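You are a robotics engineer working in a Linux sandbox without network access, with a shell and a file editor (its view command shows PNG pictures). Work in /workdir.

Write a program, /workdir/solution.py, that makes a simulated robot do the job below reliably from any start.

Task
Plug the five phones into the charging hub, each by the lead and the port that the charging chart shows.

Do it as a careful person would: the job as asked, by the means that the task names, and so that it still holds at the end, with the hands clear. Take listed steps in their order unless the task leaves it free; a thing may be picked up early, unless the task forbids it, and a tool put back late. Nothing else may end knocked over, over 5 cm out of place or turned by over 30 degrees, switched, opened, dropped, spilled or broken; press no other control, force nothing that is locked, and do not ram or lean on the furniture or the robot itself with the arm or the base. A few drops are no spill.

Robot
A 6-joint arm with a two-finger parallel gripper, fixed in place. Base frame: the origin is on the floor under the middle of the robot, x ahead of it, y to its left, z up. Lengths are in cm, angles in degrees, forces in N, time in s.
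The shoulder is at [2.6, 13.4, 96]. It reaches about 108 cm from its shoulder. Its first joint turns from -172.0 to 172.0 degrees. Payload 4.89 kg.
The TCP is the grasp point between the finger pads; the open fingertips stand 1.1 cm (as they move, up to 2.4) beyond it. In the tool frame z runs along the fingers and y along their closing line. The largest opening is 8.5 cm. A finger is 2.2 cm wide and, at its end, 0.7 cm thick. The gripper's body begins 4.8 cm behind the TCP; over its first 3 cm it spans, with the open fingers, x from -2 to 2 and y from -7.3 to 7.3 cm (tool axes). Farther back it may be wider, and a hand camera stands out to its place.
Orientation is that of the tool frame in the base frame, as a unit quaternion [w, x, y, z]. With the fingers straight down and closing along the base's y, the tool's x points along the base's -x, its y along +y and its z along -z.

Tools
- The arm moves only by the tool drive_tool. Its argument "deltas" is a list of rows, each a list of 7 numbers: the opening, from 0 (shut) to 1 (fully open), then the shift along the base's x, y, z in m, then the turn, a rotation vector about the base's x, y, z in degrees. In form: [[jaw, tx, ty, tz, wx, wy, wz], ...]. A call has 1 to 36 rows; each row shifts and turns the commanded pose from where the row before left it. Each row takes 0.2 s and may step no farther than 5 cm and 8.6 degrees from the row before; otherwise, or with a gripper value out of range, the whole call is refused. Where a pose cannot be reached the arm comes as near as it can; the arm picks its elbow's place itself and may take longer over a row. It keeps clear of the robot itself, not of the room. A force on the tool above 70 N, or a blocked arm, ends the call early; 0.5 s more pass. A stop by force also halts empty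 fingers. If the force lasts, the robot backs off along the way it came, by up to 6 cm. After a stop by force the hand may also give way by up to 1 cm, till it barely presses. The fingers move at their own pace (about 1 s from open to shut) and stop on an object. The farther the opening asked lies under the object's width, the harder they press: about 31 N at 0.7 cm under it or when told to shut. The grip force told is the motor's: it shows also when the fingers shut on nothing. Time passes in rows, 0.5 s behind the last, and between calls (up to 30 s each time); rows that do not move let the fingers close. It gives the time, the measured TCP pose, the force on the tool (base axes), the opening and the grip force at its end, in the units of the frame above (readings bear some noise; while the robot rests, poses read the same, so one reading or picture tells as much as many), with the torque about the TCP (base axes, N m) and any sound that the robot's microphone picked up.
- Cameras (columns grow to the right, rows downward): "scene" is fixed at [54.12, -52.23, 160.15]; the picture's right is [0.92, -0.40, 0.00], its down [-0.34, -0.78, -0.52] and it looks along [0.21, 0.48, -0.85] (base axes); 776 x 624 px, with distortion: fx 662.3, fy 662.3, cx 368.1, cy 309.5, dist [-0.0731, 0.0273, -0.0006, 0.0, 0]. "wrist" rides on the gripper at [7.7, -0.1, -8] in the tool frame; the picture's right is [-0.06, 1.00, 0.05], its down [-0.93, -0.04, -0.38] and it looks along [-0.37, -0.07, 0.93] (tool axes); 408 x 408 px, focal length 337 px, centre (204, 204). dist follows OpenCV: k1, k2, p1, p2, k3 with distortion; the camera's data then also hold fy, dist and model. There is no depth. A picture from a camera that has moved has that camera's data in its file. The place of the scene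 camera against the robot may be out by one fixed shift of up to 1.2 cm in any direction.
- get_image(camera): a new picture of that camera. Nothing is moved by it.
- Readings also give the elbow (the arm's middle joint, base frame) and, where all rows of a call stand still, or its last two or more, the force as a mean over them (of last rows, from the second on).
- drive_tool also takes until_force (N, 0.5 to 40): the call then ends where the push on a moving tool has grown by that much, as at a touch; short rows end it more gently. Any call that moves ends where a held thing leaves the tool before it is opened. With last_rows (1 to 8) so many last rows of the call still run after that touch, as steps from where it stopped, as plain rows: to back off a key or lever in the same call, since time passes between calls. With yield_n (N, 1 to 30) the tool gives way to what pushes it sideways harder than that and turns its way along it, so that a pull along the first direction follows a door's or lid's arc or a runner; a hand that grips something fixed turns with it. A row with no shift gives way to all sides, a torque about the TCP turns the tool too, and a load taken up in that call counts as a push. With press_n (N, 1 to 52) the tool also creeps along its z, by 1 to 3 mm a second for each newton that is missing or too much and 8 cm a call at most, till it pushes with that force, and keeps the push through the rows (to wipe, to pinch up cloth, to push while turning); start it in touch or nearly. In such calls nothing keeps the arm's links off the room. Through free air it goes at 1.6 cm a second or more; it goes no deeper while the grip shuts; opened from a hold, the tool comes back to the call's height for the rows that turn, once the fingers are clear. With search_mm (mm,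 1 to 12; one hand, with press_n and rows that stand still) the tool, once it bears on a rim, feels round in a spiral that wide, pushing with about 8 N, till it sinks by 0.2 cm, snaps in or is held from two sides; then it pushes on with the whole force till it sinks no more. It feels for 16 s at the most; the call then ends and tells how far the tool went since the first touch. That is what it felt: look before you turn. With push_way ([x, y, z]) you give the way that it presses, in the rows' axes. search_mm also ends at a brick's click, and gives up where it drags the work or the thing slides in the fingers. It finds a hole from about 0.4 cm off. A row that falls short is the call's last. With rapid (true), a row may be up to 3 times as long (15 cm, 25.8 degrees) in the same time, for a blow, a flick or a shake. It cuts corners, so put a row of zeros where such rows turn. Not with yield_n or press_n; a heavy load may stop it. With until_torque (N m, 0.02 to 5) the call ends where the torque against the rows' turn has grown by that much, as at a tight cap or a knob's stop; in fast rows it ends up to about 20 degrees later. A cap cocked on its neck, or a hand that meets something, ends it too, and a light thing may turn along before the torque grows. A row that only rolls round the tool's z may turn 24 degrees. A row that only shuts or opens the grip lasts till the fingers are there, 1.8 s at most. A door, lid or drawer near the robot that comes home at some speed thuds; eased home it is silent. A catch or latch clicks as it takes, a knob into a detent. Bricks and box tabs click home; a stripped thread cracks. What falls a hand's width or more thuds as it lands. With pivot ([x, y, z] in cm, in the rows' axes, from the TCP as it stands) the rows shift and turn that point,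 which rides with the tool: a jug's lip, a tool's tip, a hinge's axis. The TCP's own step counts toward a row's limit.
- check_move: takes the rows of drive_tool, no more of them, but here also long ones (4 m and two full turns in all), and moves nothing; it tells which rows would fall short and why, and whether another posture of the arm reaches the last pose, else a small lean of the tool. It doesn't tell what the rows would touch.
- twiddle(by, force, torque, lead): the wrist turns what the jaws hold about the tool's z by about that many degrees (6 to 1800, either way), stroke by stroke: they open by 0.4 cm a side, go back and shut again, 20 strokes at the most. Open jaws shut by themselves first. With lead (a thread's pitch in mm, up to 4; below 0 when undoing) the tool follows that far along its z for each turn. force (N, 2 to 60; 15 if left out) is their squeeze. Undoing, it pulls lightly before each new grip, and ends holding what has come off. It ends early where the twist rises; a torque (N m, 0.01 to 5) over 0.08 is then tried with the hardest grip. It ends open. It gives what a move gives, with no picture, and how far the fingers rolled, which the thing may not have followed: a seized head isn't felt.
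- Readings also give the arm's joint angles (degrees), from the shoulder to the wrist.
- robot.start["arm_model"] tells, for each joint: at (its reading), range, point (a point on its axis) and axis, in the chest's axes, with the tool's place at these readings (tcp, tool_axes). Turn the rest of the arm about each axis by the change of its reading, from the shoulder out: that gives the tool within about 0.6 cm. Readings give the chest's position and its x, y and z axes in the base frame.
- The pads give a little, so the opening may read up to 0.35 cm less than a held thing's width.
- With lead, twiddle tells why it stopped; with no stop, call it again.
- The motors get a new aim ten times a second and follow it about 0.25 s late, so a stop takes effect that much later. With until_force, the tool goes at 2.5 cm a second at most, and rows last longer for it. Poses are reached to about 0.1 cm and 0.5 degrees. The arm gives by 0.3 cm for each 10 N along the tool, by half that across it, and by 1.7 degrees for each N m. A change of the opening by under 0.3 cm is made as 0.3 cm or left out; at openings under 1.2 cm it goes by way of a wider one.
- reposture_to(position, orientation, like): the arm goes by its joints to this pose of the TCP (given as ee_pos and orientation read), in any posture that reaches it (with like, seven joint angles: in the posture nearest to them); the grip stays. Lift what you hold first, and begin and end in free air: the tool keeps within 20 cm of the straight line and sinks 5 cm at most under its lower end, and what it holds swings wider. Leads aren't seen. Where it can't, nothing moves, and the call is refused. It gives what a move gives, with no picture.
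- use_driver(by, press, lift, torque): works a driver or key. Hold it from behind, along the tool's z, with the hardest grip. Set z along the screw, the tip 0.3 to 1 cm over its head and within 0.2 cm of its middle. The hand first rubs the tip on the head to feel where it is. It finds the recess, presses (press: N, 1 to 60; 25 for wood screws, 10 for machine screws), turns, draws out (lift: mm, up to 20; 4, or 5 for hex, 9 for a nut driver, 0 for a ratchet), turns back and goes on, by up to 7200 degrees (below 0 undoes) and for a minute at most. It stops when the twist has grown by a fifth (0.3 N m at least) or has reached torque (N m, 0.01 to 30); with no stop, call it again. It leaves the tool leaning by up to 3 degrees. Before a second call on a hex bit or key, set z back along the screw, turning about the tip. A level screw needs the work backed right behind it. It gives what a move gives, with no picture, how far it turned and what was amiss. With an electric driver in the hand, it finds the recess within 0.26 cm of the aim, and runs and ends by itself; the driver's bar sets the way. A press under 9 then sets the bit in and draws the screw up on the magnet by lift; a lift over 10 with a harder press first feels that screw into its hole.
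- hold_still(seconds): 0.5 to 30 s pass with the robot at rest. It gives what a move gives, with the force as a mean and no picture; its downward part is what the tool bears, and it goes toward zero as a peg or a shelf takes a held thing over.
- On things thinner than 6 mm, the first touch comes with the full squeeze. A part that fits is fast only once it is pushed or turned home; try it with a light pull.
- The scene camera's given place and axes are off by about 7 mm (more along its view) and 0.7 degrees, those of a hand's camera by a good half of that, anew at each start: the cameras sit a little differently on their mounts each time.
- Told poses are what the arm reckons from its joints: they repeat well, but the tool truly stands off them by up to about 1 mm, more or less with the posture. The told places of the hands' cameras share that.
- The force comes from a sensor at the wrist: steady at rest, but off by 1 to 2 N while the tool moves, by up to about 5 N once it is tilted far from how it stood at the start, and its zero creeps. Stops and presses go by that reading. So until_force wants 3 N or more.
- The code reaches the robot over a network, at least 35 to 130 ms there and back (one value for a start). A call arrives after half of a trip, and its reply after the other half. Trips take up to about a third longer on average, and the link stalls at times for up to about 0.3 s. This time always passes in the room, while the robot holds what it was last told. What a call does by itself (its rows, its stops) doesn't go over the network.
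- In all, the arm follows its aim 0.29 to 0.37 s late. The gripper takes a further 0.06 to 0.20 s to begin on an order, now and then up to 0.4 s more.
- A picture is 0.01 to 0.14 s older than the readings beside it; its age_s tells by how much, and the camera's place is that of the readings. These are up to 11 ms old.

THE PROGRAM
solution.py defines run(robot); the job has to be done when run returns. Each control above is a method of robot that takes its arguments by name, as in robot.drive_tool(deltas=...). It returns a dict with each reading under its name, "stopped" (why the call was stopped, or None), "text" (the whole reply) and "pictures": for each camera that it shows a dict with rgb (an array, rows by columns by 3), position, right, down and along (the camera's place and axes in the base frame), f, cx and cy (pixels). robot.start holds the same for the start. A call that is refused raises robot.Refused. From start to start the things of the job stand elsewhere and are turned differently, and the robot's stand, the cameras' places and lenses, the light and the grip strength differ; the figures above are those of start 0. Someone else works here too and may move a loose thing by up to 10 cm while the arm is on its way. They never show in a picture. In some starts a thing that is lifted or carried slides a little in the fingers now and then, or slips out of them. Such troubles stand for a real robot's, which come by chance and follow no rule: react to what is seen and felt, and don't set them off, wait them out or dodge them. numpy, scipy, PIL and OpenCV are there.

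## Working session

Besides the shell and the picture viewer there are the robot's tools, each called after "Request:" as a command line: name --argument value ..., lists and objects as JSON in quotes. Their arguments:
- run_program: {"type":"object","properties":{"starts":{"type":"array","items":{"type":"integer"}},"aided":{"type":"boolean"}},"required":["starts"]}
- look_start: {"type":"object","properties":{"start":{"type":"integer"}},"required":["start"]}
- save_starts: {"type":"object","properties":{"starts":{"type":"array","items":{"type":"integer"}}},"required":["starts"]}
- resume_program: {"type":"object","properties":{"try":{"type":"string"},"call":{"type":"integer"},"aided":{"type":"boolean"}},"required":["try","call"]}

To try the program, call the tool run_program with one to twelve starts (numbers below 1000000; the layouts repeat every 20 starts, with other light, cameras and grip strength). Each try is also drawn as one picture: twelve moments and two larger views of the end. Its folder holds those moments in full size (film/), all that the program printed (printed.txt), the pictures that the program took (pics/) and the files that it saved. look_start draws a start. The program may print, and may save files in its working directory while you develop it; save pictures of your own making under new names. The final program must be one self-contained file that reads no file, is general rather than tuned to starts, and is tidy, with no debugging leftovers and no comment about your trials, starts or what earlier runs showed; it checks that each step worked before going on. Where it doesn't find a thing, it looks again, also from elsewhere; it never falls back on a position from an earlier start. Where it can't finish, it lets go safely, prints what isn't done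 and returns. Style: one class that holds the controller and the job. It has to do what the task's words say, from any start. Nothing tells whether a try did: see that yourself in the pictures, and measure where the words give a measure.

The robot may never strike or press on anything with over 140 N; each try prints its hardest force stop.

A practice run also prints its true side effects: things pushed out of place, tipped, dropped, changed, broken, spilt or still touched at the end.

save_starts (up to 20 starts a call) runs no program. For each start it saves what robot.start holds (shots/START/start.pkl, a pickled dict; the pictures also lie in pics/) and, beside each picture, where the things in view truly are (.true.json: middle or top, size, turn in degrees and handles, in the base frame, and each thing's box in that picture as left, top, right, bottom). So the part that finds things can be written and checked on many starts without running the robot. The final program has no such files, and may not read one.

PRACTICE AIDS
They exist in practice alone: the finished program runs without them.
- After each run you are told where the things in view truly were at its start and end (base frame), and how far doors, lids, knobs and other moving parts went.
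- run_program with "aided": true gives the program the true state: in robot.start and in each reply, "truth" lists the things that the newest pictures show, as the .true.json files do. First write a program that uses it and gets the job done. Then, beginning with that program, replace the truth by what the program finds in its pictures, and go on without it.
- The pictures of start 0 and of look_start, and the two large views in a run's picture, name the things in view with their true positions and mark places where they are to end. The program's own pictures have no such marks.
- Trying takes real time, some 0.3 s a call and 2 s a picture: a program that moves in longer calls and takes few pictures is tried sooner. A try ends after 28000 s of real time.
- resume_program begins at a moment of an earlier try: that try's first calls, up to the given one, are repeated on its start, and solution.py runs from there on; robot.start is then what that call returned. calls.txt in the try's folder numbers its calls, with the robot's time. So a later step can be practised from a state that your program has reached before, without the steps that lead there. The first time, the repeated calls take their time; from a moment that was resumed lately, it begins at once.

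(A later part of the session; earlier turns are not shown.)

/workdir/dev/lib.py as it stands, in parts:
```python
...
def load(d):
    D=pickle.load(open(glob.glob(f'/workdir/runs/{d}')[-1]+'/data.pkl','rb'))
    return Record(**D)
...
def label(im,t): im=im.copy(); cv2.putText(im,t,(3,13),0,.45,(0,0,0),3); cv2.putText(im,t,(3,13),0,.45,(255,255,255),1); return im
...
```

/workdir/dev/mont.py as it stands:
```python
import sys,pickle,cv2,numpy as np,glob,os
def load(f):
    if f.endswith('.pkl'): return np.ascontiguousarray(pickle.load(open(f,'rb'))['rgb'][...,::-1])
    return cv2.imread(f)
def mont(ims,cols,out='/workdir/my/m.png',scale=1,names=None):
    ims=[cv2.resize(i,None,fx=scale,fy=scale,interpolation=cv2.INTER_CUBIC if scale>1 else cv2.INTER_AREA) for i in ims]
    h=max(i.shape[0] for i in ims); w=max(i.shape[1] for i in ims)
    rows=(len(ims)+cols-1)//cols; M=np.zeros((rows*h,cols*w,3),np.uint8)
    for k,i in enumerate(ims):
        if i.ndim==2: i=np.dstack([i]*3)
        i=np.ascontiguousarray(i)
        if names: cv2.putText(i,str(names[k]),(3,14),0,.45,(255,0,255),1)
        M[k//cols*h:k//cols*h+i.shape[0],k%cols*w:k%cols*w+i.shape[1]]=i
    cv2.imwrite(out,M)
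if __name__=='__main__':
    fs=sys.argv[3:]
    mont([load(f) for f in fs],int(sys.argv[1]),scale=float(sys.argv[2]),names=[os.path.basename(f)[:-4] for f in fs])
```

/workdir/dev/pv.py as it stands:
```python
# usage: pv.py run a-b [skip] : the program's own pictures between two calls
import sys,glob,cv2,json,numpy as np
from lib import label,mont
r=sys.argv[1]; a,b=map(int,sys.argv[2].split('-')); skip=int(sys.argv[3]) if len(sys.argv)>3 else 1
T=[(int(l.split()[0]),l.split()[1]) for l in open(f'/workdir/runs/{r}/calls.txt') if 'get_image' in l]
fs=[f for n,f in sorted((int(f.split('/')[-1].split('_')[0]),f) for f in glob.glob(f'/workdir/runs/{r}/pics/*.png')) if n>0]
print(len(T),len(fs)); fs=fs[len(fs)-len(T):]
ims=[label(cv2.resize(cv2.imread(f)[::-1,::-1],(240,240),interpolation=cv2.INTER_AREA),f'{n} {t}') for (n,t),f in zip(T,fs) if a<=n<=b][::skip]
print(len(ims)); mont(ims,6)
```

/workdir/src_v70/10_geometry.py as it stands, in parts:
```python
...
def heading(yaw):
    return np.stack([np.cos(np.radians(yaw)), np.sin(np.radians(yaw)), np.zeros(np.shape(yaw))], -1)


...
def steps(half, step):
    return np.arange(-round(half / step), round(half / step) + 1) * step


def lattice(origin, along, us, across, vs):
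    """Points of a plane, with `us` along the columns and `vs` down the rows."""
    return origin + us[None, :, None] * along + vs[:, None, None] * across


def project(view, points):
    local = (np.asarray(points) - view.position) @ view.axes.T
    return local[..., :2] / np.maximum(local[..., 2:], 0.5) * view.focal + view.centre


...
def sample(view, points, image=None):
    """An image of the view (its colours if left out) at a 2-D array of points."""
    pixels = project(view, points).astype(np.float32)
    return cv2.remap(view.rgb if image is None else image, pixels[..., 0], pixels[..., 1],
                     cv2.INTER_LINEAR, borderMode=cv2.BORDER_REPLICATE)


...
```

```bash
cd /workdir && for d in runs/071_*; do echo "$d: [$(cat $d/printed.txt)]"; done; cd dev && python3 pv.py 071_start12000 790-840; cat lib.py | head -60
```

```text
runs/071_start12000: []
runs/071_start12021: []
runs/071_start12042: []
runs/071_start12063: []
runs/071_start12084: []
runs/071_start12105: []
runs/071_start12126: []
runs/071_start12147: []
runs/071_start12168: []
runs/071_start12189: []
runs/071_start12210: []
runs/071_start12231: []
139 139
9
import sys,glob,pickle,time
sys.path.insert(0,'/workdir/dev')
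from mont import mont
exec(compile(''.join(open(f).read() for f in sorted(glob.glob('/workdir/src/*.py'))),'/workdir/solution.py','exec'))
np.set_printoptions(precision=2,suppress=True,linewidth=200)
def load(d):
    D=pickle.load(open(glob.glob(f'/workdir/runs/{d}')[-1]+'/data.pkl','rb'))
    return Record(**D)
def V(D,tag):
    return [Record(**{**vars(v),'rgb':v.rgb.astype(np.float32)}) for t,v in D.log if t==tag]
def bgr(x): return np.ascontiguousarray(np.clip(x,0,255).astype(np.uint8)[...,::-1]) if x.ndim==3 else np.clip(x,0,255).astype(np.uint8)
def show(v):
    im=bgr(v.rgb); cs,_=cv2.findContours(v.clear.astype(np.uint8),cv2.RETR_LIST,cv2.CHAIN_APPROX_NONE); cv2.drawContours(im,cs,-1,(0,255,255),1); return im
NAMES=['red','green','grey','black','orange']
def pname(lead,kind): return ('wide ' if kind=='hub' else 'small ')+NAMES[lead]+' plug'
def prep(D,vs):
    for v in vs:
        v.shares,ok=lead_shares(v,D.leads,D.origin-PORT_HEIGHT*UP,heading(D.yaw)); v.open=ok.astype(np.float32)
    return vs
def err(p,t):
    yaw=t['yaw']+90; c=np.array(t['centre'])+heading(yaw)*(0.1 if p.kind=='phone' else 0)
    return np.r_[(p.centre-c)@axes_of((yaw,0,0)),wrap(p.turn[0]-yaw)]
PAL=np.array([[0,0,255],[0,200,0],[255,200,100],[255,0,255],[0,160,255]],float)
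def paint(v): return np.clip(np.tensordot(v.shares,PAL,(0,0))+(v.open<.5)[...,None]*60,0,255).astype(np.uint8)
def crop(v,im,c,half=3.5,size=200,plugs=()):
    px=project(v,c); s=size/(2*half*v.focal[0]/((c-v.position)@v.axes[2]))
    M=np.array([[s,0,size/2-s*px[0]],[0,s,size/2-s*px[1]]]); o=cv2.warpAffine(im,M,(size,size),flags=cv2.INTER_CUBIC)
    for p in plugs:
        for sh,sz in plug_parts(p.kind)[:2]:
            q=project(v,box_corners(p.centre+sh*axes_of(p.turn)[:,0],p.turn,sz))*s+M[:,2]
            cv2.polylines(o,[(cv2.convexHull(q.astype(np.float32))*16).astype(np.int32)],True,(255,255,255) if sh==0 else (0,255,255),1,cv2.LINE_AA,4)
    return o
class Off(ChargingJob):
    def __init__(s,D):
        s.set_front(D.origin,heading(D.yaw+90)); s.leads=D.leads; s.ends=[]; s.aim=D.origin; s.q=[]
        s.find_station=lambda:(D.hub,D.ports,D.cols); s.read_chart=lambda c:(D.leads,D.phones); s.learn_job()
    def look_at(s,*a,**k): return s.q.pop(0)
def topview(sc,table,size=300,half=6.5):
    v=sc.views[0]; c=sc.plug.centre; pts=lattice(c,heading(-90),np.linspace(-half,half,size),heading(180),np.linspace(-half,half,size))
    im=bgr(sample(v,pts)); px=lambda p:(int((c[1]-p[1]+half)/2/half*size),int((c[0]-p[0]+half)/2/half*size))
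    for p in sc.others: cv2.circle(im,px(p),1,(255,255,255),-1)
    for p in plug_points(sc.plug): cv2.circle(im,px(p),1,(0,0,0) if sc.plug.lead!=3 else (200,200,200),-1)
    for p in sc.lying: cv2.circle(im,px(p),1,(255,255,0),-1)
    for p in sc.hanging: h=p[2]-table; cv2.circle(im,px(p),1,(0,255,255) if h<1 else (255,0,0) if h<2.5 else (255,0,255),-1)
    return im
def unpack(v):
    if not hasattr(v,'png'): return Record(**{**vars(v),'rgb':v.rgb.astype(np.float32)})
    rgb=cv2.imdecode(v.png,1).astype(np.float32)
    return Record(**{**vars(v),'rgb':rgb,'clear':np.unpackbits(v.clear).reshape(rgb.shape[:2])>0})
def V(D,tag): return [unpack(v) for t,v in D.log if t==tag]
def job(D,step):
    j=Off.__new__(Off); j.set_front(D.origin,heading(D.yaw+90)); j.leads=D.leads; j.aim=D.origin
    ev=next(e for e in D.events if e.step==step); j.table=ev.table; j.reaches=lambda *a:True
    j.rightmost,*_,j.leftmost=sorted(j.side_of(x.port) for x in D.ends)
    j.ends=[Record(**{"tangled":False,**vars(e),'seated':s,'plug':p,'tried':[]}) for e,s,p in zip(D.ends,ev.seated,ev.plugs)]
    return j,ev,next(e for e in j.ends if pname(e.lead,e.kind)==ev.name)
def label(im,t): im=im.copy(); cv2.putText(im,t,(3,13),0,.45,(0,0,0),3); cv2.putText(im,t,(3,13),0,.45,(255,255,255),1); return im
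def event_pics(D,step,size=300,n=3,tilted=True):
    ev=next(e for e in D.events if e.step==step); vs=V(D,f'close{step}'); R=lambda v:cv2.resize(bgr(v.rgb)[::-1,::-1],(size,size),interpolation=cv2.INTER_AREA)
    if ev.scene is None: im=R(vs[0])
```

View /workdir/my/m.png

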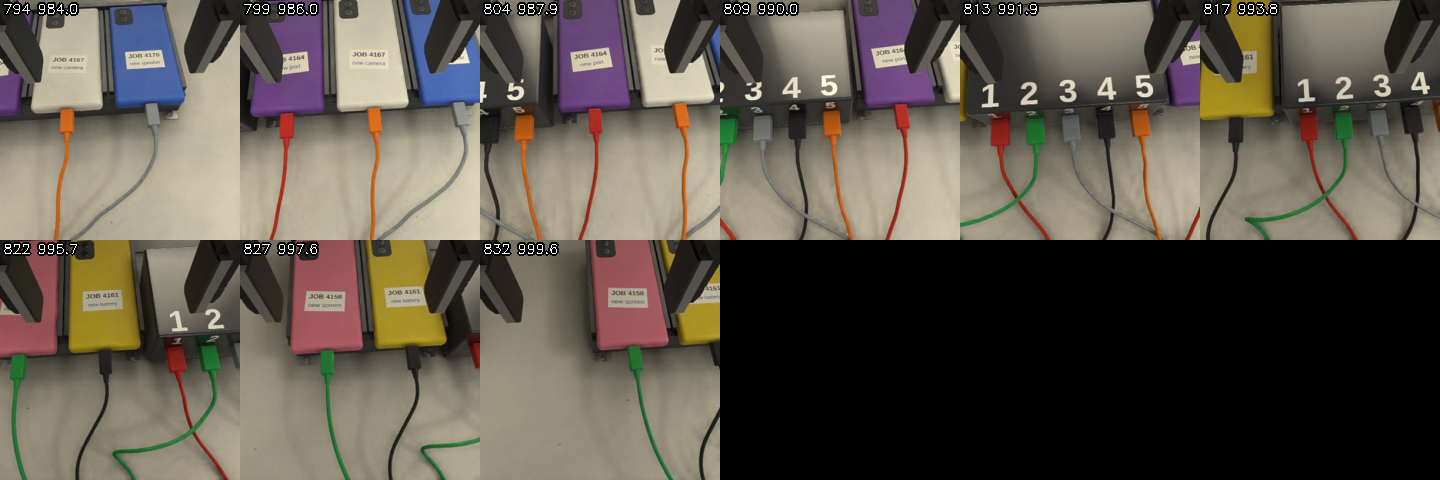

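Request:
run_program --starts '[12252,12273,12294,12315,12336,12357,12378,12399,12403,12425,12451,12477]'

```text
start 12252: the program ran to its end; ended at 1150 s after 831 calls; force stops 0; side effects: none; picture: runs/072_start12252/film.png
truly, at the start (base frame, cm): red lead middle [62.2, 11.8, 73.3]; wide red plug middle [74.7, 9.2, 73.3], turned -153.0 degrees; small red plug middle [72.0, 7.5, 73.3], turned -89.0 degrees; green lead middle [61.4, 19.8, 73.2]; wide green plug middle [75.3, 26.7, 73.3], turned -77.0 degrees; small green plug middle [71.7, 18.5, 73.3], turned -75.0 degrees; grey lead middle [74.1, -16.4, 73.1]; wide grey plug middle [85.6, -20.4, 73.3], turned -149.0 degrees; small grey plug middle [84.4, -24.1, 73.3], turned -105.0 degrees; black lead middle [73.8, -5.4, 73.1]; wide black plug middle [84.6, -7.3, 73.3], turned -145.0 degrees; small black plug middle [85.9, -12.2, 73.3], turned -110.0 degrees; orange lead middle [65.8, 34.2, 73.1]; wide orange plug middle [76.5, 36.5, 73.3], turned -102.0 degrees; small orange plug middle [79.8, 34.1, 73.3], turned -73.0 degrees
truly, at the end (base frame, cm): red lead middle [73.9, 6.3, 74.3]; wide red plug middle [83.3, 19.6, 77.1], turned -82.0 degrees; small red plug middle [86.4, -1.8, 77.0], turned -83.0 degrees; green lead middle [71.4, 24.4, 74.4]; wide green plug middle [83.7, 16.1, 77.0], turned 97.0 degrees; small green plug middle [82.0, 35.3, 77.0], turned 97.0 degrees; grey lead middle [76.9, -4.1, 74.8]; wide grey plug middle [84.1, 12.7, 77.1], turned -83.0 degrees; small grey plug middle [88.4, -18.4, 77.1], turned -83.0 degrees; black lead middle [74.7, 14.1, 74.4]; wide black plug middle [84.5, 9.2, 77.1], turned -83.0 degrees; small black plug middle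 [83.0, 27.0, 77.1], turned -83.0 degrees; orange lead middle [74.1, -3.0, 74.6]; wide orange plug middle [84.8, 5.7, 77.1], turned -82.0 degrees; small orange plug middle [87.4, -10.1, 77.0], turned -83.0 degrees; yellow phone middle [91.5, 28.0, 77.1], turned -83.0 degrees

start 12273: the program ran to its end; ended at 1005 s after 720 calls; force stops 0; side effects: none; picture: runs/072_start12273/film.png
truly, at the start (base frame, cm): red lead middle [62.5, 9.2, 73.3]; wide red plug middle [74.8, 9.7, 73.6], turned -100.0 degrees; small red plug middle [73.8, 0.0, 73.5], turned -133.0 degrees; green lead middle [60.4, 31.1, 73.3]; wide green plug middle [73.2, 27.5, 73.6], turned -120.0 degrees; small green plug middle [69.8, 21.9, 73.5], turned -120.0 degrees; grey lead middle [58.8, -22.4, 73.3]; wide grey plug middle [70.8, -15.9, 73.6], turned -122.0 degrees; small grey plug middle [70.6, -32.7, 73.5], turned -101.0 degrees; black lead middle [45.5, -1.4, 73.3]; wide black plug middle [55.0, -0.4, 73.6], turned -129.0 degrees; small black plug middle [57.4, 2.1, 73.5], turned -127.0 degrees; orange lead middle [51.9, 36.4, 73.3]; wide orange plug middle [65.2, 38.3, 73.6], turned -125.0 degrees; small orange plug middle [59.6, 23.2, 73.5], turned -148.0 degrees; white phone middle [85.5, -15.0, 77.6], turned -88.0 degrees
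truly, at the end (base frame, cm): red lead middle [64.3, 4.5, 74.7]; wide red plug middle [75.6, 14.8, 77.3], turned -88.0 degrees; small red plug middle [75.9, -6.1, 77.6], turned -88.0 degrees; green lead middle [65.1, 21.1, 76.4]; wide green plug middle [75.7, 11.3, 77.3], turned -88.0 degrees; small green plug middle [74.9, 30.8, 77.6], turned 92.0 degrees; grey lead middle [66.8, -8.5, 75.5]; wide grey plug middle [75.8, 7.8, 77.3], turned -88.0 degrees; small grey plug middle [76.5, -24.4, 77.6], turned -88.0 degrees; black lead middle [66.7, 10.8, 76.2]; wide black plug middle [75.9, 4.3, 77.3], turned 92.0 degrees; small black plug middle [75.2, 21.7, 77.6], turned -88.0 degrees; orange lead middle [64.1, -8.3, 75.2]; wide orange plug middle [76.0, 0.8, 77.3], turned -88.0 degrees; small orange plug middle [76.2, -15.2, 77.6], turned -88.0 degrees; purple phone middle [85.3, -5.8, 77.6], turned -88.0 degrees

start 12294: the program ran to its end; ended at 1077 s after 831 calls; force stops 0; side effects: none; picture: runs/072_start12294/film.png
truly, at the start (base frame, cm): red lead middle [54.1, -6.6, 72.9]; wide red plug middle [66.7, -10.4, 73.0], turned -140.0 degrees; small red plug middle [60.2, -19.1, 73.0], turned -110.0 degrees; green lead middle [61.7, 1.5, 72.8]; wide green plug middle [75.7, -0.3, 73.0], turned -126.0 degrees; small green plug middle [70.0, 0.5, 73.0], turned -48.0 degrees; grey lead middle [45.3, -28.5, 72.7]; wide grey plug middle [55.8, -23.7, 73.0], turned -129.0 degrees; small grey plug middle [58.9, -35.0, 73.0], turned -99.0 degrees; black lead middle [60.6, -34.2, 72.8]; wide black plug middle [71.6, -26.9, 73.0], turned -71.0 degrees; small black plug middle [73.7, -33.2, 73.0], turned -71.0 degrees; orange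 lead middle [50.2, 2.6, 72.9]; wide orange plug middle [62.4, 11.1, 73.0], turned -50.0 degrees; small orange plug middle [61.9, 1.9, 73.0], turned -76.0 degrees; yellow phone middle [86.3, 1.6, 77.1], turned -93.0 degrees
truly, at the end (base frame, cm): red lead middle [64.8, -14.5, 74.4]; wide red plug middle [76.9, -4.9, 76.8], turned -92.0 degrees; small red plug middle [75.7, -25.7, 77.1], turned -93.0 degrees; green lead middle [66.3, 2.6, 75.8]; wide green plug middle [76.7, -8.4, 76.8], turned -93.0 degrees; small green plug middle [77.3, 11.2, 77.1], turned 87.0 degrees; grey lead middle [66.4, -27.6, 74.6]; wide grey plug middle [76.6, -11.9, 76.8], turned -92.0 degrees; small grey plug middle [74.8, -44.1, 77.1], turned -93.0 degrees; black lead middle [65.0, -5.6, 75.7]; wide black plug middle [76.4, -15.4, 76.8], turned -93.0 degrees; small black plug middle [76.9, 2.1, 77.1], turned 87.0 degrees; orange lead middle [63.7, -25.6, 74.5]; wide orange plug middle [76.3, -18.9, 76.8], turned -92.0 degrees; small orange plug middle [75.3, -34.8, 77.1], turned -93.0 degrees; purple phone middle [85.1, -26.1, 77.1], turned -93.0 degrees

start 12315: the program ran to its end; ended at 1163 s after 847 calls; force stops 0; side effects: none; picture: runs/072_start12315/film.png
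truly, at the start (base frame, cm): red lead middle [55.4, 3.9, 72.8]; wide red plug middle [67.3, 9.9, 73.0], turned -69.0 degrees; small red plug middle [68.5, 1.7, 73.0], turned -83.0 degrees; green lead middle [52.0, 13.0, 72.8]; wide green plug middle [60.1, 21.1, 73.0], turned -73.0 degrees; small green plug middle [65.6, 17.2, 73.0], turned -51.0 degrees; grey lead middle [58.7, -24.3, 72.9]; wide grey plug middle [68.5, -23.7, 73.1], turned -60.0 degrees; small grey plug middle [71.3, -28.0, 73.0], turned -87.0 degrees; black lead middle [48.2, -6.7, 72.9]; wide black plug middle [55.9, 3.8, 73.1], turned -41.0 degrees; small black plug middle [60.7, -3.6, 73.0], turned -98.0 degrees; orange lead middle [53.7, 40.6, 72.8]; wide orange plug middle [67.0, 34.2, 73.0], turned -102.0 degrees; small orange plug middle [60.0, 34.2, 73.0], turned -78.0 degrees; boxed phone middle [69.4, -37.0, 73.5], turned -50.0 degrees
truly, at the end (base frame, cm): red lead middle [58.8, 4.9, 74.1]; wide red plug middle [69.1, 16.5, 76.8], turned -85.0 degrees; small red plug middle [71.2, -4.6, 76.9], turned -85.0 degrees; green lead middle [58.7, 22.0, 75.5]; wide green plug middle [69.3, 13.0, 76.7], turned -85.0 degrees; small green plug middle [67.8, 32.3, 76.9], turned 95.0 degrees; grey lead middle [61.9, -6.4, 75.0]; wide grey plug middle [69.7, 9.5, 76.8], turned -85.0 degrees; small grey plug middle [72.7, -22.1, 77.0], turned -85.0 degrees; black lead middle [60.3, 10.1, 74.8]; wide black plug middle [70.0, 6.0, 76.8], turned -85.0 degrees; small black plug middle [68.6, 23.6, 76.9], turned -85.0 degrees; orange lead middle [59.2, -5.2, 74.3]; wide orange plug middle [70.3, 2.5, 76.8], turned -85.0 degrees; small orange plug middle [71.9, -13.3, 76.9], turned -85.0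 degrees; yellow phone middle [77.6, 24.4, 77.0], turned -85.0 degrees

start 12336: the program ran to its end; ended at 970 s after 728 calls; force stops 0; side effects: none; picture: runs/072_start12336/film.png
truly, at the start (base frame, cm): red lead middle [51.4, -22.2, 73.4]; wide red plug middle [63.5, -15.7, 73.6], turned -53.0 degrees; small red plug middle [61.2, -19.1, 73.6], turned -60.0 degrees; green lead middle [53.7, -7.7, 73.3]; wide green plug middle [62.6, -2.4, 73.6], turned -70.0 degrees; small green plug middle [69.3, -8.9, 73.5], turned -86.0 degrees; grey lead middle [53.0, -36.9, 73.3]; wide grey plug middle [65.8, -32.3, 73.6], turned -119.0 degrees; small grey plug middle [64.7, -42.4, 73.5], turned -77.0 degrees; black lead middle [46.7, -33.0, 73.4]; wide black plug middle [57.8, -25.9, 73.6], turned -85.0 degrees; small black plug middle [60.6, -38.4, 73.5], turned -96.0 degrees; orange lead middle [52.5, 15.9, 73.3]; wide orange plug middle [67.3, 10.7, 73.6], turned -133.0 degrees; small orange plug middle [58.0, 7.9, 73.5], turned -100.0 degrees; yellow phone middle [80.0, 1.6, 77.7], turned -90.0 degrees
truly, at the end (base frame, cm): red lead middle [59.3, -15.7, 74.7]; wide red plug middle [70.9, -5.2, 77.3], turned -90.0 degrees; small red plug middle [70.4, -26.0, 77.7], turned -91.0 degrees; green lead middle [60.7, 1.6, 76.3]; wide green plug middle [70.8, -8.7, 77.3], turned -91.0 degrees; small green plug middle [70.7, 10.9, 77.6], turned 90.0 degrees; grey lead middle [61.0, -28.2, 75.5]; wide grey plug middle [70.8, -12.2, 77.3], turned -90.0 degrees; small grey plug middle [70.3, -44.4, 77.7], turned -91.0 degrees; black lead middle [60.2, -5.9, 75.0]; wide black plug middle [70.8, -15.7, 77.3], turned -90.0 degrees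; small black plug middle [70.7, 1.8, 77.7], turned -91.0 degrees; orange lead middle [58.5, -27.4, 74.9]; wide orange plug middle [70.8, -19.2, 77.3], turned -90.0 degrees; small orange plug middle [70.4, -35.2, 77.7], turned -91.0 degrees; yellow phone middle [80.1, 1.7, 77.7], turned -90.0 degrees

start 12357: the program ran to its end; ended at 1072 s after 901 calls; force stops 0; side effects: none; picture: runs/072_start12357/film.png
truly, at the start (base frame, cm): red lead middle [66.9, -1.0, 73.9]; wide red plug middle [78.0, 1.9, 74.2], turned -121.0 degrees; small red plug middle [79.9, -4.3, 74.1], turned -69.0 degrees; green lead middle [72.5, 6.5, 74.1]; wide green plug middle [78.2, 15.4, 74.2], turned -74.0 degrees; small green plug middle [86.9, 12.1, 74.1], turned -66.0 degrees; grey lead middle [60.6, -21.9, 73.9]; wide grey plug middle [66.4, -10.4, 74.2], turned -2.0 degrees; small grey plug middle [70.2, -16.6, 74.3], turned -86.0 degrees; black lead middle [72.2, -15.5, 74.0]; wide black plug middle [82.1, -6.7, 74.2], turned -63.0 degrees; small black plug middle [85.0, -12.6, 74.1], turned -63.0 degrees; orange lead middle [70.3, 32.3, 73.9]; wide orange plug middle [80.7, 25.3, 74.2], turned -148.0 degrees; small orange plug middle [75.8, 20.4, 74.1], turned -171.0 degrees
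truly, at the end (base frame, cm): red lead middle [77.8, 2.9, 75.4]; wide red plug middle [89.0, 14.2, 77.9], turned -87.0 degrees; small red plug middle [89.6, -6.6, 78.3], turned -88.0 degrees; green lead middle [78.1, 19.5, 75.4]; wide green plug middle [89.1, 10.7, 77.9], turned -87.0 degrees; small green plug middle [87.9, 30.4, 78.3], turned -91.0 degrees; grey lead middle [81.1, -9.5, 75.4]; wide grey plug middle [89.3, 7.2, 77.9], turned -87.0 degrees; small grey plug middle [90.3, -24.9, 78.3], turned -90.0 degrees; black lead middle [78.2, 10.5, 75.6]; wide black plug middle [89.4, 3.7, 77.9], turned -87.0 degrees; small black plug middle [88.4, 21.1, 78.3], turned -88.0 degrees; orange lead middle [77.7, -7.9, 75.6]; wide orange plug middle [89.6, 0.2, 77.9], turned -87.0 degrees; small orange plug middle [90.0, -15.8, 78.3], turned -88.0 degrees; purple phone middle [99.0, -6.2, 78.3], turned -88.0 degrees

start 12378: the program ran to its end; ended at 1159 s after 992 calls; force stops 0; side effects: none; picture: runs/072_start12378/film.png
truly, at the start (base frame, cm): red lead middle [68.7, -15.0, 73.0]; wide red plug middle [80.5, -8.8, 73.2], turned -80.0 degrees; small red plug middle [81.5, -15.8, 73.2], turned -74.0 degrees; green lead middle [67.4, 10.7, 73.0]; wide green plug middle [78.0, 7.3, 73.2], turned -90.0 degrees; small green plug middle [78.7, 4.7, 73.1], turned -105.0 degrees; grey lead middle [70.0, -34.8, 73.0]; wide grey plug middle [83.8, -34.2, 73.2], turned -75.0 degrees; small grey plug middle [79.8, -42.3, 73.1], turned -104.0 degrees; black lead middle [67.7, -19.7, 73.0]; wide black plug middle [81.0, -20.3, 73.2], turned -104.0 degrees; small black plug middle [78.7, -26.5, 73.1], turned -109.0 degrees; orange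 lead middle [60.4, 15.1, 73.0]; wide orange plug middle [74.4, 19.1, 73.2], turned -107.0 degrees; small orange plug middle [70.3, 4.6, 73.1], turned -95.0 degrees
truly, at the end (base frame, cm): red lead middle [74.9, -9.9, 74.4]; wide red plug middle [86.1, 1.3, 76.9], turned -90.0 degrees; small red plug middle [86.5, -20.1, 77.0], turned -92.0 degrees; green lead middle [76.9, 7.3, 75.5]; wide green plug middle [86.0, -2.2, 76.9], turned -90.0 degrees; small green plug middle [86.5, 17.1, 76.9], turned 91.0 degrees; grey lead middle [76.8, -21.1, 74.7]; wide grey plug middle [86.1, -5.7, 76.9], turned -89.0 degrees; small grey plug middle [86.6, -37.2, 77.0], turned -90.0 degrees; black lead middle [76.1, -1.6, 74.4]; wide black plug middle [86.1, -9.2, 77.0], turned -90.0 degrees; small black plug middle [86.6, 8.5, 77.0], turned -90.0 degrees; orange lead middle [74.4, -19.9, 74.7]; wide orange plug middle [86.1, -12.7, 77.0], turned -90.0 degrees; small orange plug middle [86.6, -28.7, 77.0], turned -90.0 degrees; yellow phone middle [95.3, 8.5, 77.0], turned -90.0 degrees

start 12399: the program ran to its end; ended at 899 s after 708 calls; force stops 0; side effects: none; picture: runs/072_start12399/film.png
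truly, at the start (base frame, cm): red lead middle [57.2, 5.7, 73.5]; wide red plug middle [68.1, 15.7, 73.7], turned -72.0 degrees; small red plug middle [70.3, 2.4, 73.7], turned -71.0 degrees; green lead middle [53.8, 23.4, 73.5]; wide green plug middle [66.9, 21.6, 73.7], turned -125.0 degrees; small green plug middle [63.5, 18.5, 73.7], turned -73.0 degrees; grey lead middle [60.8, -15.8, 73.5]; wide grey plug middle [72.5, -11.5, 73.7], turned -97.0 degrees; small grey plug middle [73.7, -18.5, 73.7], turned -62.0 degrees; black lead middle [62.0, -4.4, 73.5]; wide black plug middle [76.6, 1.3, 73.7], turned -69.0 degrees; small black plug middle [71.9, -9.9, 73.7], turned -91.0 degrees; orange lead middle [50.9, 39.0, 73.5]; wide orange plug middle [63.5, 41.4, 73.7], turned -72.0 degrees; small orange plug middle [60.9, 30.6, 73.7], turned -153.0 degrees
truly, at the end (base frame, cm): red lead middle [65.9, 7.5, 75.7]; wide red plug middle [76.4, 19.2, 77.5], turned -86.0 degrees; small red plug middle [78.2, -2.0, 77.6], turned -86.0 degrees; green lead middle [65.7, 22.7, 76.4]; wide green plug middle [76.6, 15.7, 77.5], turned 94.0 degrees; small green plug middle [75.6, 35.0, 77.6], turned -85.0 degrees; grey lead middle [68.7, -3.9, 75.3]; wide grey plug middle [76.9, 12.2, 77.5], turned -86.0 degrees; small grey plug middle [79.4, -19.4, 77.6], turned -86.0 degrees; black lead middle [65.5, 17.4, 75.2]; wide black plug middle [77.1, 8.7, 77.5], turned -85.0 degrees; small black plug middle [76.2, 26.4, 77.5], turned -87.0 degrees; orange lead middle [66.0, -3.4, 75.2]; wide orange plug middle [77.4, 5.2, 77.5], turned -86.0 degrees; small orange plug middle [78.8, -10.7, 77.6], turned -86.0 degrees; yellow phone middle [85.1, 26.9, 77.6], turned -86.0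 degrees

start 12403: the program ran to its end; ended at 1133 s after 896 calls; force stops 0; side effects: none; picture: runs/072_start12403/film.png
truly, at the start (base frame, cm): red lead middle [47.6, 1.3, 72.5]; wide red plug middle [60.3, 6.0, 72.8], turned -101.0 degrees; small red plug middle [59.7, -0.5, 72.7], turned -80.0 degrees; green lead middle [52.1, 19.8, 72.7]; wide green plug middle [66.7, 18.4, 72.8], turned -124.0 degrees; small green plug middle [60.6, 11.6, 72.7], turned -108.0 degrees; grey lead middle [56.5, -17.6, 72.7]; wide grey plug middle [69.4, -20.4, 72.8], turned -111.0 degrees; small grey plug middle [66.4, -25.9, 72.7], turned -117.0 degrees; black lead middle [57.8, -14.4, 72.7]; wide black plug middle [69.0, -7.0, 72.8], turned -69.0 degrees; small black plug middle [70.7, -13.4, 72.7], turned -72.0 degrees; orange lead middle [52.9, 23.9, 72.6]; wide orange plug middle [62.4, 32.1, 72.8], turned -24.0 degrees; blue phone middle [82.0, -25.6, 76.8], turned -85.0 degrees; white phone middle [81.2, -16.6, 76.8], turned -85.0 degrees
truly, at the end (base frame, cm): red lead middle [59.0, 1.5, 74.3]; wide red plug middle [69.7, 12.5, 76.6], turned -85.0 degrees; small red plug middle [71.3, -8.4, 76.8], turned -86.0 degrees; green lead middle [60.1, 14.8, 74.5]; wide green plug middle [70.1, 9.1, 76.5], turned -85.0 degrees; small green plug middle [68.4, 28.6, 76.8], turned -85.0 degrees; grey lead middle [62.2, -11.6, 74.4]; wide grey plug middle [70.3, 5.5, 76.6], turned -84.0 degrees; small grey plug middle [72.8, -26.3, 76.8], turned -86.0 degrees; black lead middle [59.2, 9.9, 73.8]; wide black plug middle [70.6, 2.1, 76.5], turned -85.0 degrees; small black plug middle [69.1, 19.5, 76.8], turned -86.0 degrees; orange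 lead middle [59.4, -9.9, 74.2]; wide orange plug middle [70.9, -1.4, 76.5], turned -85.0 degrees; small orange plug middle [72.1, -17.3, 76.8], turned -86.0 degrees; purple phone middle [80.6, -7.6, 76.8], turned -85.0 degrees

start 12425: the program ran to its end; ended at 1137 s after 888 calls; force stops 0; side effects: none; picture: runs/072_start12425/film.png
truly, at the start (base frame, cm): red lead middle [68.1, 1.0, 73.5]; wide red plug middle [81.0, -0.6, 73.8], turned -114.0 degrees; small red plug middle [78.6, -6.1, 73.7], turned -98.0 degrees; green lead middle [71.0, 6.7, 73.7]; wide green plug middle [79.4, 10.2, 73.8], turned -100.0 degrees; small green plug middle [85.0, 11.1, 73.7], turned -67.0 degrees; grey lead middle [55.1, -21.7, 73.5]; wide grey plug middle [69.8, -21.8, 73.8], turned -125.0 degrees; small grey plug middle [62.9, -30.5, 73.7], turned -94.0 degrees; black lead middle [65.5, -14.2, 73.5]; wide black plug middle [77.4, -15.8, 73.8], turned -103.0 degrees; small black plug middle [78.1, -17.9, 73.7], turned -103.0 degrees; orange lead middle [73.7, 14.4, 73.7]; wide orange plug middle [80.4, 25.7, 73.8], turned -41.0 degrees; small orange plug middle [87.3, 18.0, 73.7], turned -66.0 degrees
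truly, at the end (base frame, cm): red lead middle [74.4, -2.2, 74.8]; wide red plug middle [86.0, 8.0, 77.5], turned -93.0 degrees; small red plug middle [85.3, -13.6, 77.4], turned -95.0 degrees; green lead middle [76.8, 15.9, 76.3]; wide green plug middle [85.8, 4.5, 77.5], turned -94.0 degrees; small green plug middle [87.5, 23.6, 77.5], turned 87.0 degrees; grey lead middle [75.4, -14.5, 75.5]; wide grey plug middle [85.6, 1.0, 77.5], turned -93.0 degrees; small grey plug middle [84.4, -30.4, 77.5], turned -93.0 degrees; black lead middle [76.6, 9.2, 75.3]; wide black plug middle [85.3, -2.5, 77.6], turned -93.0 degrees; small black plug middle [87.0, 15.3, 77.5], turned -94.0 degrees; orange lead middle [73.2, -12.7, 74.9]; wide orange plug middle [85.2, -6.0, 77.5], turned -93.0 degrees; small orange plug middle [84.9, -22.0, 77.5], turned -95.0 degrees; yellow phone middle [95.6, 14.8, 77.5], turned -93.0 degrees

start 12451: the program ran to its end; ended at 1462 s after 1096 calls; force stops 0; side effects: none; picture: runs/072_start12451/film.png
truly, at the start (base frame, cm): red lead middle [65.6, -8.6, 73.5]; wide red plug middle [77.1, -1.9, 73.6], turned -76.0 degrees; small red plug middle [78.6, -8.4, 73.5], turned -74.0 degrees; green lead middle [64.3, 22.6, 73.3]; wide green plug middle [78.3, 20.6, 73.6], turned -97.0 degrees; small green plug middle [74.1, 16.6, 73.5], turned -100.0 degrees; grey lead middle [69.6, -36.3, 73.3]; wide grey plug middle [78.7, -28.0, 73.6], turned -110.0 degrees; small grey plug middle [84.4, -40.2, 73.5], turned -80.0 degrees; black lead middle [61.0, -9.1, 73.5]; wide black plug middle [72.9, -14.9, 73.7], turned -130.0 degrees; small black plug middle [68.4, -19.8, 73.5], turned -128.0 degrees; orange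 lead middle [71.0, 37.9, 73.3]; wide orange plug middle [84.1, 31.3, 73.6], turned -165.0 degrees; small orange plug middle [73.6, 26.5, 73.5], turned -169.0 degrees; yellow phone middle [91.9, 13.6, 77.6], turned -89.0 degrees
truly, at the end (base frame, cm): red lead middle [71.6, -4.1, 74.6]; wide red plug middle [82.9, 6.5, 77.3], turned -89.0 degrees; small red plug middle [83.1, -14.4, 77.6], turned -90.0 degrees; green lead middle [71.6, 13.8, 76.6]; wide green plug middle [83.0, 3.0, 77.3], turned -90.0 degrees; small green plug middle [82.6, 22.5, 77.6], turned 91.0 degrees; grey lead middle [73.8, -16.7, 75.1]; wide grey plug middle [83.0, -0.5, 77.3], turned -89.0 degrees; small grey plug middle [83.3, -32.5, 77.6], turned -90.0 degrees; black lead middle [72.8, 7.4, 75.1]; wide black plug middle [83.1, -4.0, 77.3], turned -89.0 degrees; small black plug middle [82.7, 13.5, 77.7], turned -89.0 degrees; orange lead middle [71.5, -18.0, 75.0]; wide orange plug middle [83.1, -7.5, 77.3], turned -89.0 degrees; small orange plug middle [83.2, -23.5, 77.6], turned -89.0 degrees; yellow phone middle [92.0, 13.6, 77.6], turned -89.0 degrees

start 12477: the program ran to its end; ended at 1106 s after 870 calls; force stops 0; side effects: none; picture: runs/072_start12477/film.png
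truly, at the start (base frame, cm): red lead middle [66.9, -1.0, 73.9]; wide red plug middle [78.0, 1.9, 74.2], turned -121.0 degrees; small red plug middle [79.9, -4.3, 74.1], turned -69.0 degrees; green lead middle [72.5, 6.5, 74.1]; wide green plug middle [78.2, 15.4, 74.2], turned -74.0 degrees; small green plug middle [86.9, 12.1, 74.1], turned -66.0 degrees; grey lead middle [60.6, -21.9, 73.9]; wide grey plug middle [66.4, -10.4, 74.2], turned -2.0 degrees; small grey plug middle [70.2, -16.6, 74.3], turned -86.0 degrees; black lead middle [72.2, -15.5, 74.0]; wide black plug middle [82.1, -6.7, 74.2], turned -63.0 degrees; small black plug middle [85.0, -12.6, 74.1], turned -63.0 degrees; orange lead middle [70.3, 32.3, 73.9]; wide orange plug middle [80.7, 25.3, 74.2], turned -148.0 degrees; small orange plug middle [75.8, 20.4, 74.1], turned -171.0 degrees
truly, at the end (base frame, cm): red lead middle [77.8, 2.8, 75.4]; wide red plug middle [88.9, 14.1, 77.9], turned -85.0 degrees; small red plug middle [89.6, -6.6, 78.3], turned -88.0 degrees; green lead middle [78.0, 19.3, 75.3]; wide green plug middle [89.1, 10.7, 77.9], turned -87.0 degrees; small green plug middle [88.0, 30.3, 78.3], turned -88.0 degrees; grey lead middle [81.1, -9.7, 75.5]; wide grey plug middle [89.3, 7.2, 77.9], turned -87.0 degrees; small grey plug middle [90.4, -24.9, 78.4], turned -89.0 degrees; black lead middle [78.9, 13.3, 75.6]; wide black plug middle [89.4, 3.7, 77.9], turned -87.0 degrees; small black plug middle [88.4, 21.1, 78.3], turned -88.0 degrees; orange lead middle [77.8, -8.0, 75.6]; wide orange plug middle [89.6, 0.2, 78.0], turned -87.0 degrees; small orange plug middle [90.0, -15.8, 78.3], turned -88.0 degrees; purple phone middle [99.0, -6.2, 78.3], turned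 -88.0 degrees
```

```bash
cd /workdir && for d in runs/072_*; do echo "$d: [$(cat $d/printed.txt)]"; done; cmp solution.py runs/072_start12477/solution.py && cmp solution.py runs/071_start12000/solution.py && echo same; cp solution.py solution_v70.py
cd dev && cat > /tmp/ch.py <<'E'
import sys,glob,cv2,json,numpy as np
sys.path.insert(0,'/workdir/dev')
from lib import label,mont
ims=[]
for r in sorted(glob.glob('/workdir/runs/07[12]_*')):
    f=sorted(glob.glob(r+'/film/11_*'))[0]
    im=cv2.imread(f); h,w=im.shape[:2]
    ims.append(label(cv2.resize(im[int(h*.15):int(h*.95),int(w*.3):],(390,358),interpolation=cv2.INTER_AREA),r[-5:]))
print(im.shape)
mont(ims[12:],4)
E
python3 /tmp/ch.py
```

```text
runs/072_start12252: []
runs/072_start12273: []
runs/072_start12294: []
runs/072_start12315: []
runs/072_start12336: []
runs/072_start12357: []
runs/072_start12378: []
runs/072_start12399: []
runs/072_start12403: []
runs/072_start12425: []
runs/072_start12451: []
runs/072_start12477: []
same
(400, 640, 3)
```

View /workdir/my/m.png

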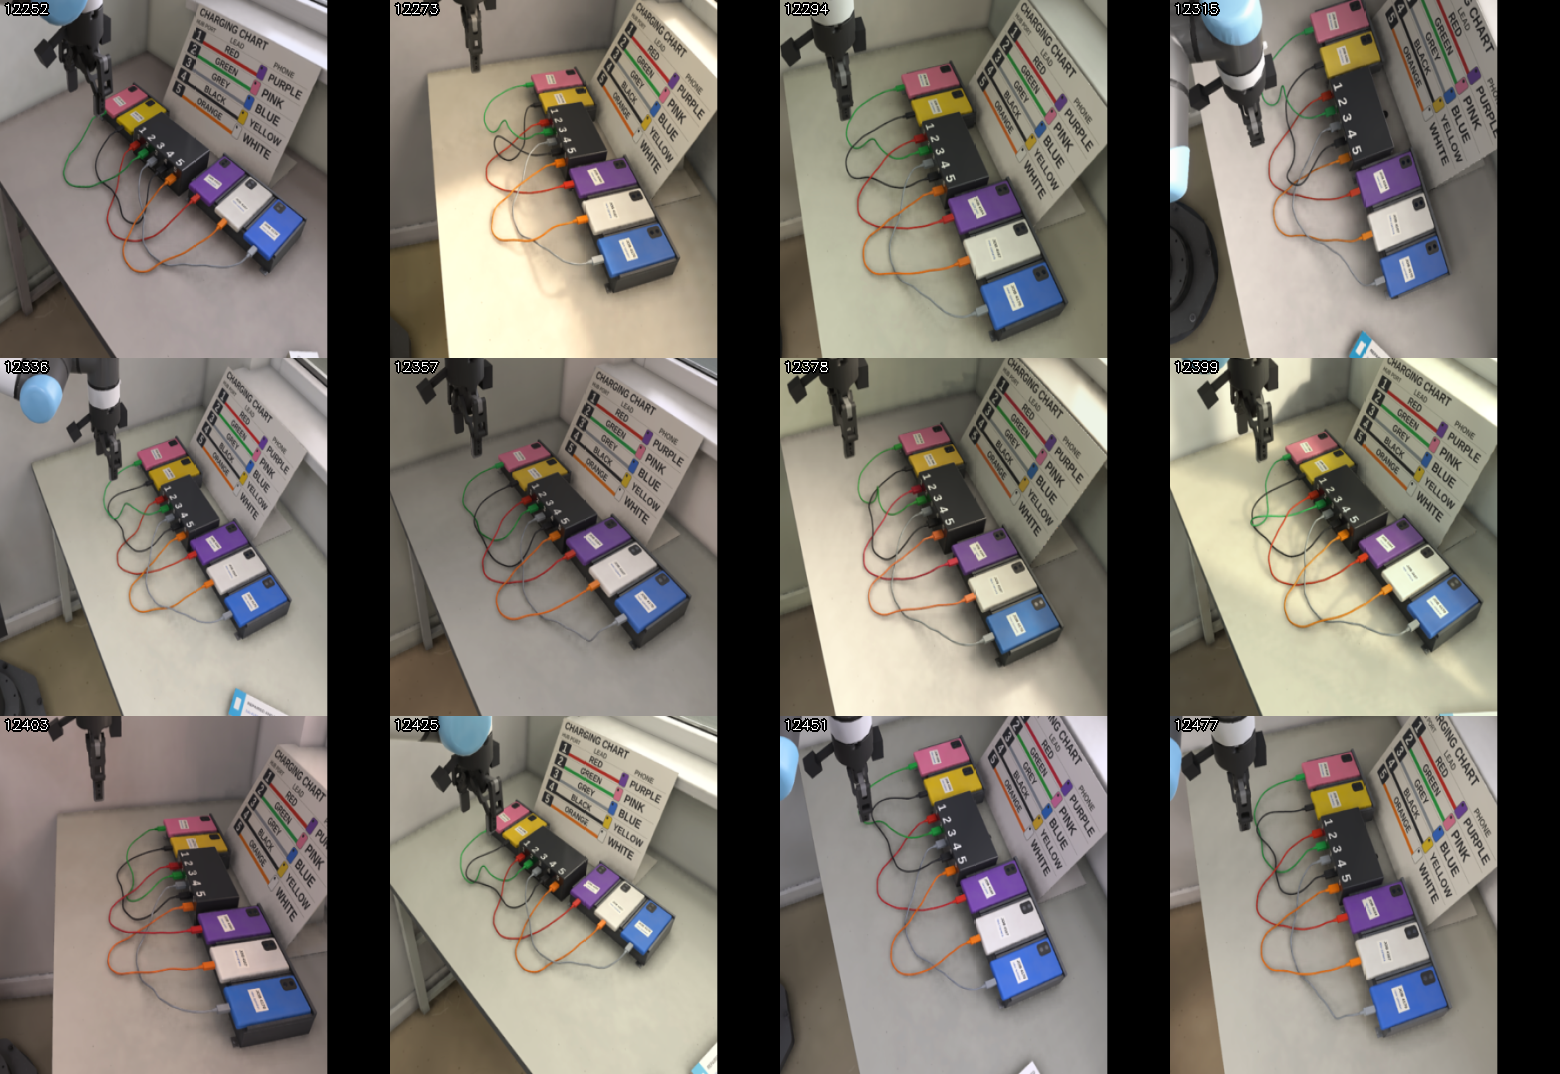

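```bash
cd /workdir/dev && sed -i 's/ims\[12:\]/ims[:12]/' /tmp/ch.py && python3 /tmp/ch.py && cp ../my/m.png ../my/m1.png; ls ../runs/072_start12451/pics | head -5; cat > /tmp/sv2.py <<'E'
import sys,glob,cv2,json,numpy as np
sys.path.insert(0,'/workdir/dev')
from lib import *
def surveys(r):
    fs=[f for n,f in sorted((int(f.split('/')[-1].split('_')[0]),f) for f in glob.glob(f'{r}/pics/*wrist.png')) if n>0]
    out=[];cur=[]
    for f in fs:
        j=json.load(open(f[:-4]+'.json'))
        if j['along'][2]<-0.97 and j['position'][2]>108: cur.append((f,j))
        else:
            if len(cur)>=5: out.append(cur[-5:])
            cur=[]
    return out
if len(sys.argv)<2:
    for r in sorted(glob.glob('/workdir/runs/07[12]_*')): print(r[-5:],len(surveys(r)),end='; ')
else:
    ims=[]
    for k,s in enumerate(surveys('/workdir/runs/'+sys.argv[1])):
        c=np.mean([j['position'] for f,j in s],0); c[2]-=38
        pts=lattice(c,heading(-90),steps(46,0.18),heading(180),steps(20,0.18)); tot=0;w=1e-6
        for f,j in s:
            v=Record(rgb=cv2.imread(f).astype(np.float32),position=np.array(j['position']),axes=np.array([j['right'],j['down'],j['along']]),focal=np.array([j['f']]*2),centre=np.array([j['cx'],j['cy']]))
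            d=pts-v.position; px=project(v,pts); ww=(d[...,2]**2/(d**2).sum(-1))**60*((px>0)&(px<408)).all(-1)*1e6
            tot=tot+sample(v,pts)*ww[...,None]; w=w+ww
        ims.append(label(np.clip(tot/w[...,None],0,255).astype(np.uint8),str(k+1)))
    mont(ims,3)
E
python3 /tmp/sv2.py; python3 /tmp/sv2.py 072_start12451
```

```text
(400, 640, 3)
000_scene.json
000_scene.png
000_wrist.json
000_wrist.png
002_wrist.json
12000 2; 12021 10; 12042 9; 12063 12; 12084 0; 12105 13; 12126 0; 12147 12; 12168 11; 12189 10; 12210 10; 12231 10; 12252 11; 12273 10; 12294 12; 12315 12; 12336 10; 12357 12; 12378 0; 12399 10; 12403 13; 12425 12; 12451 14; 12477 0; 
```

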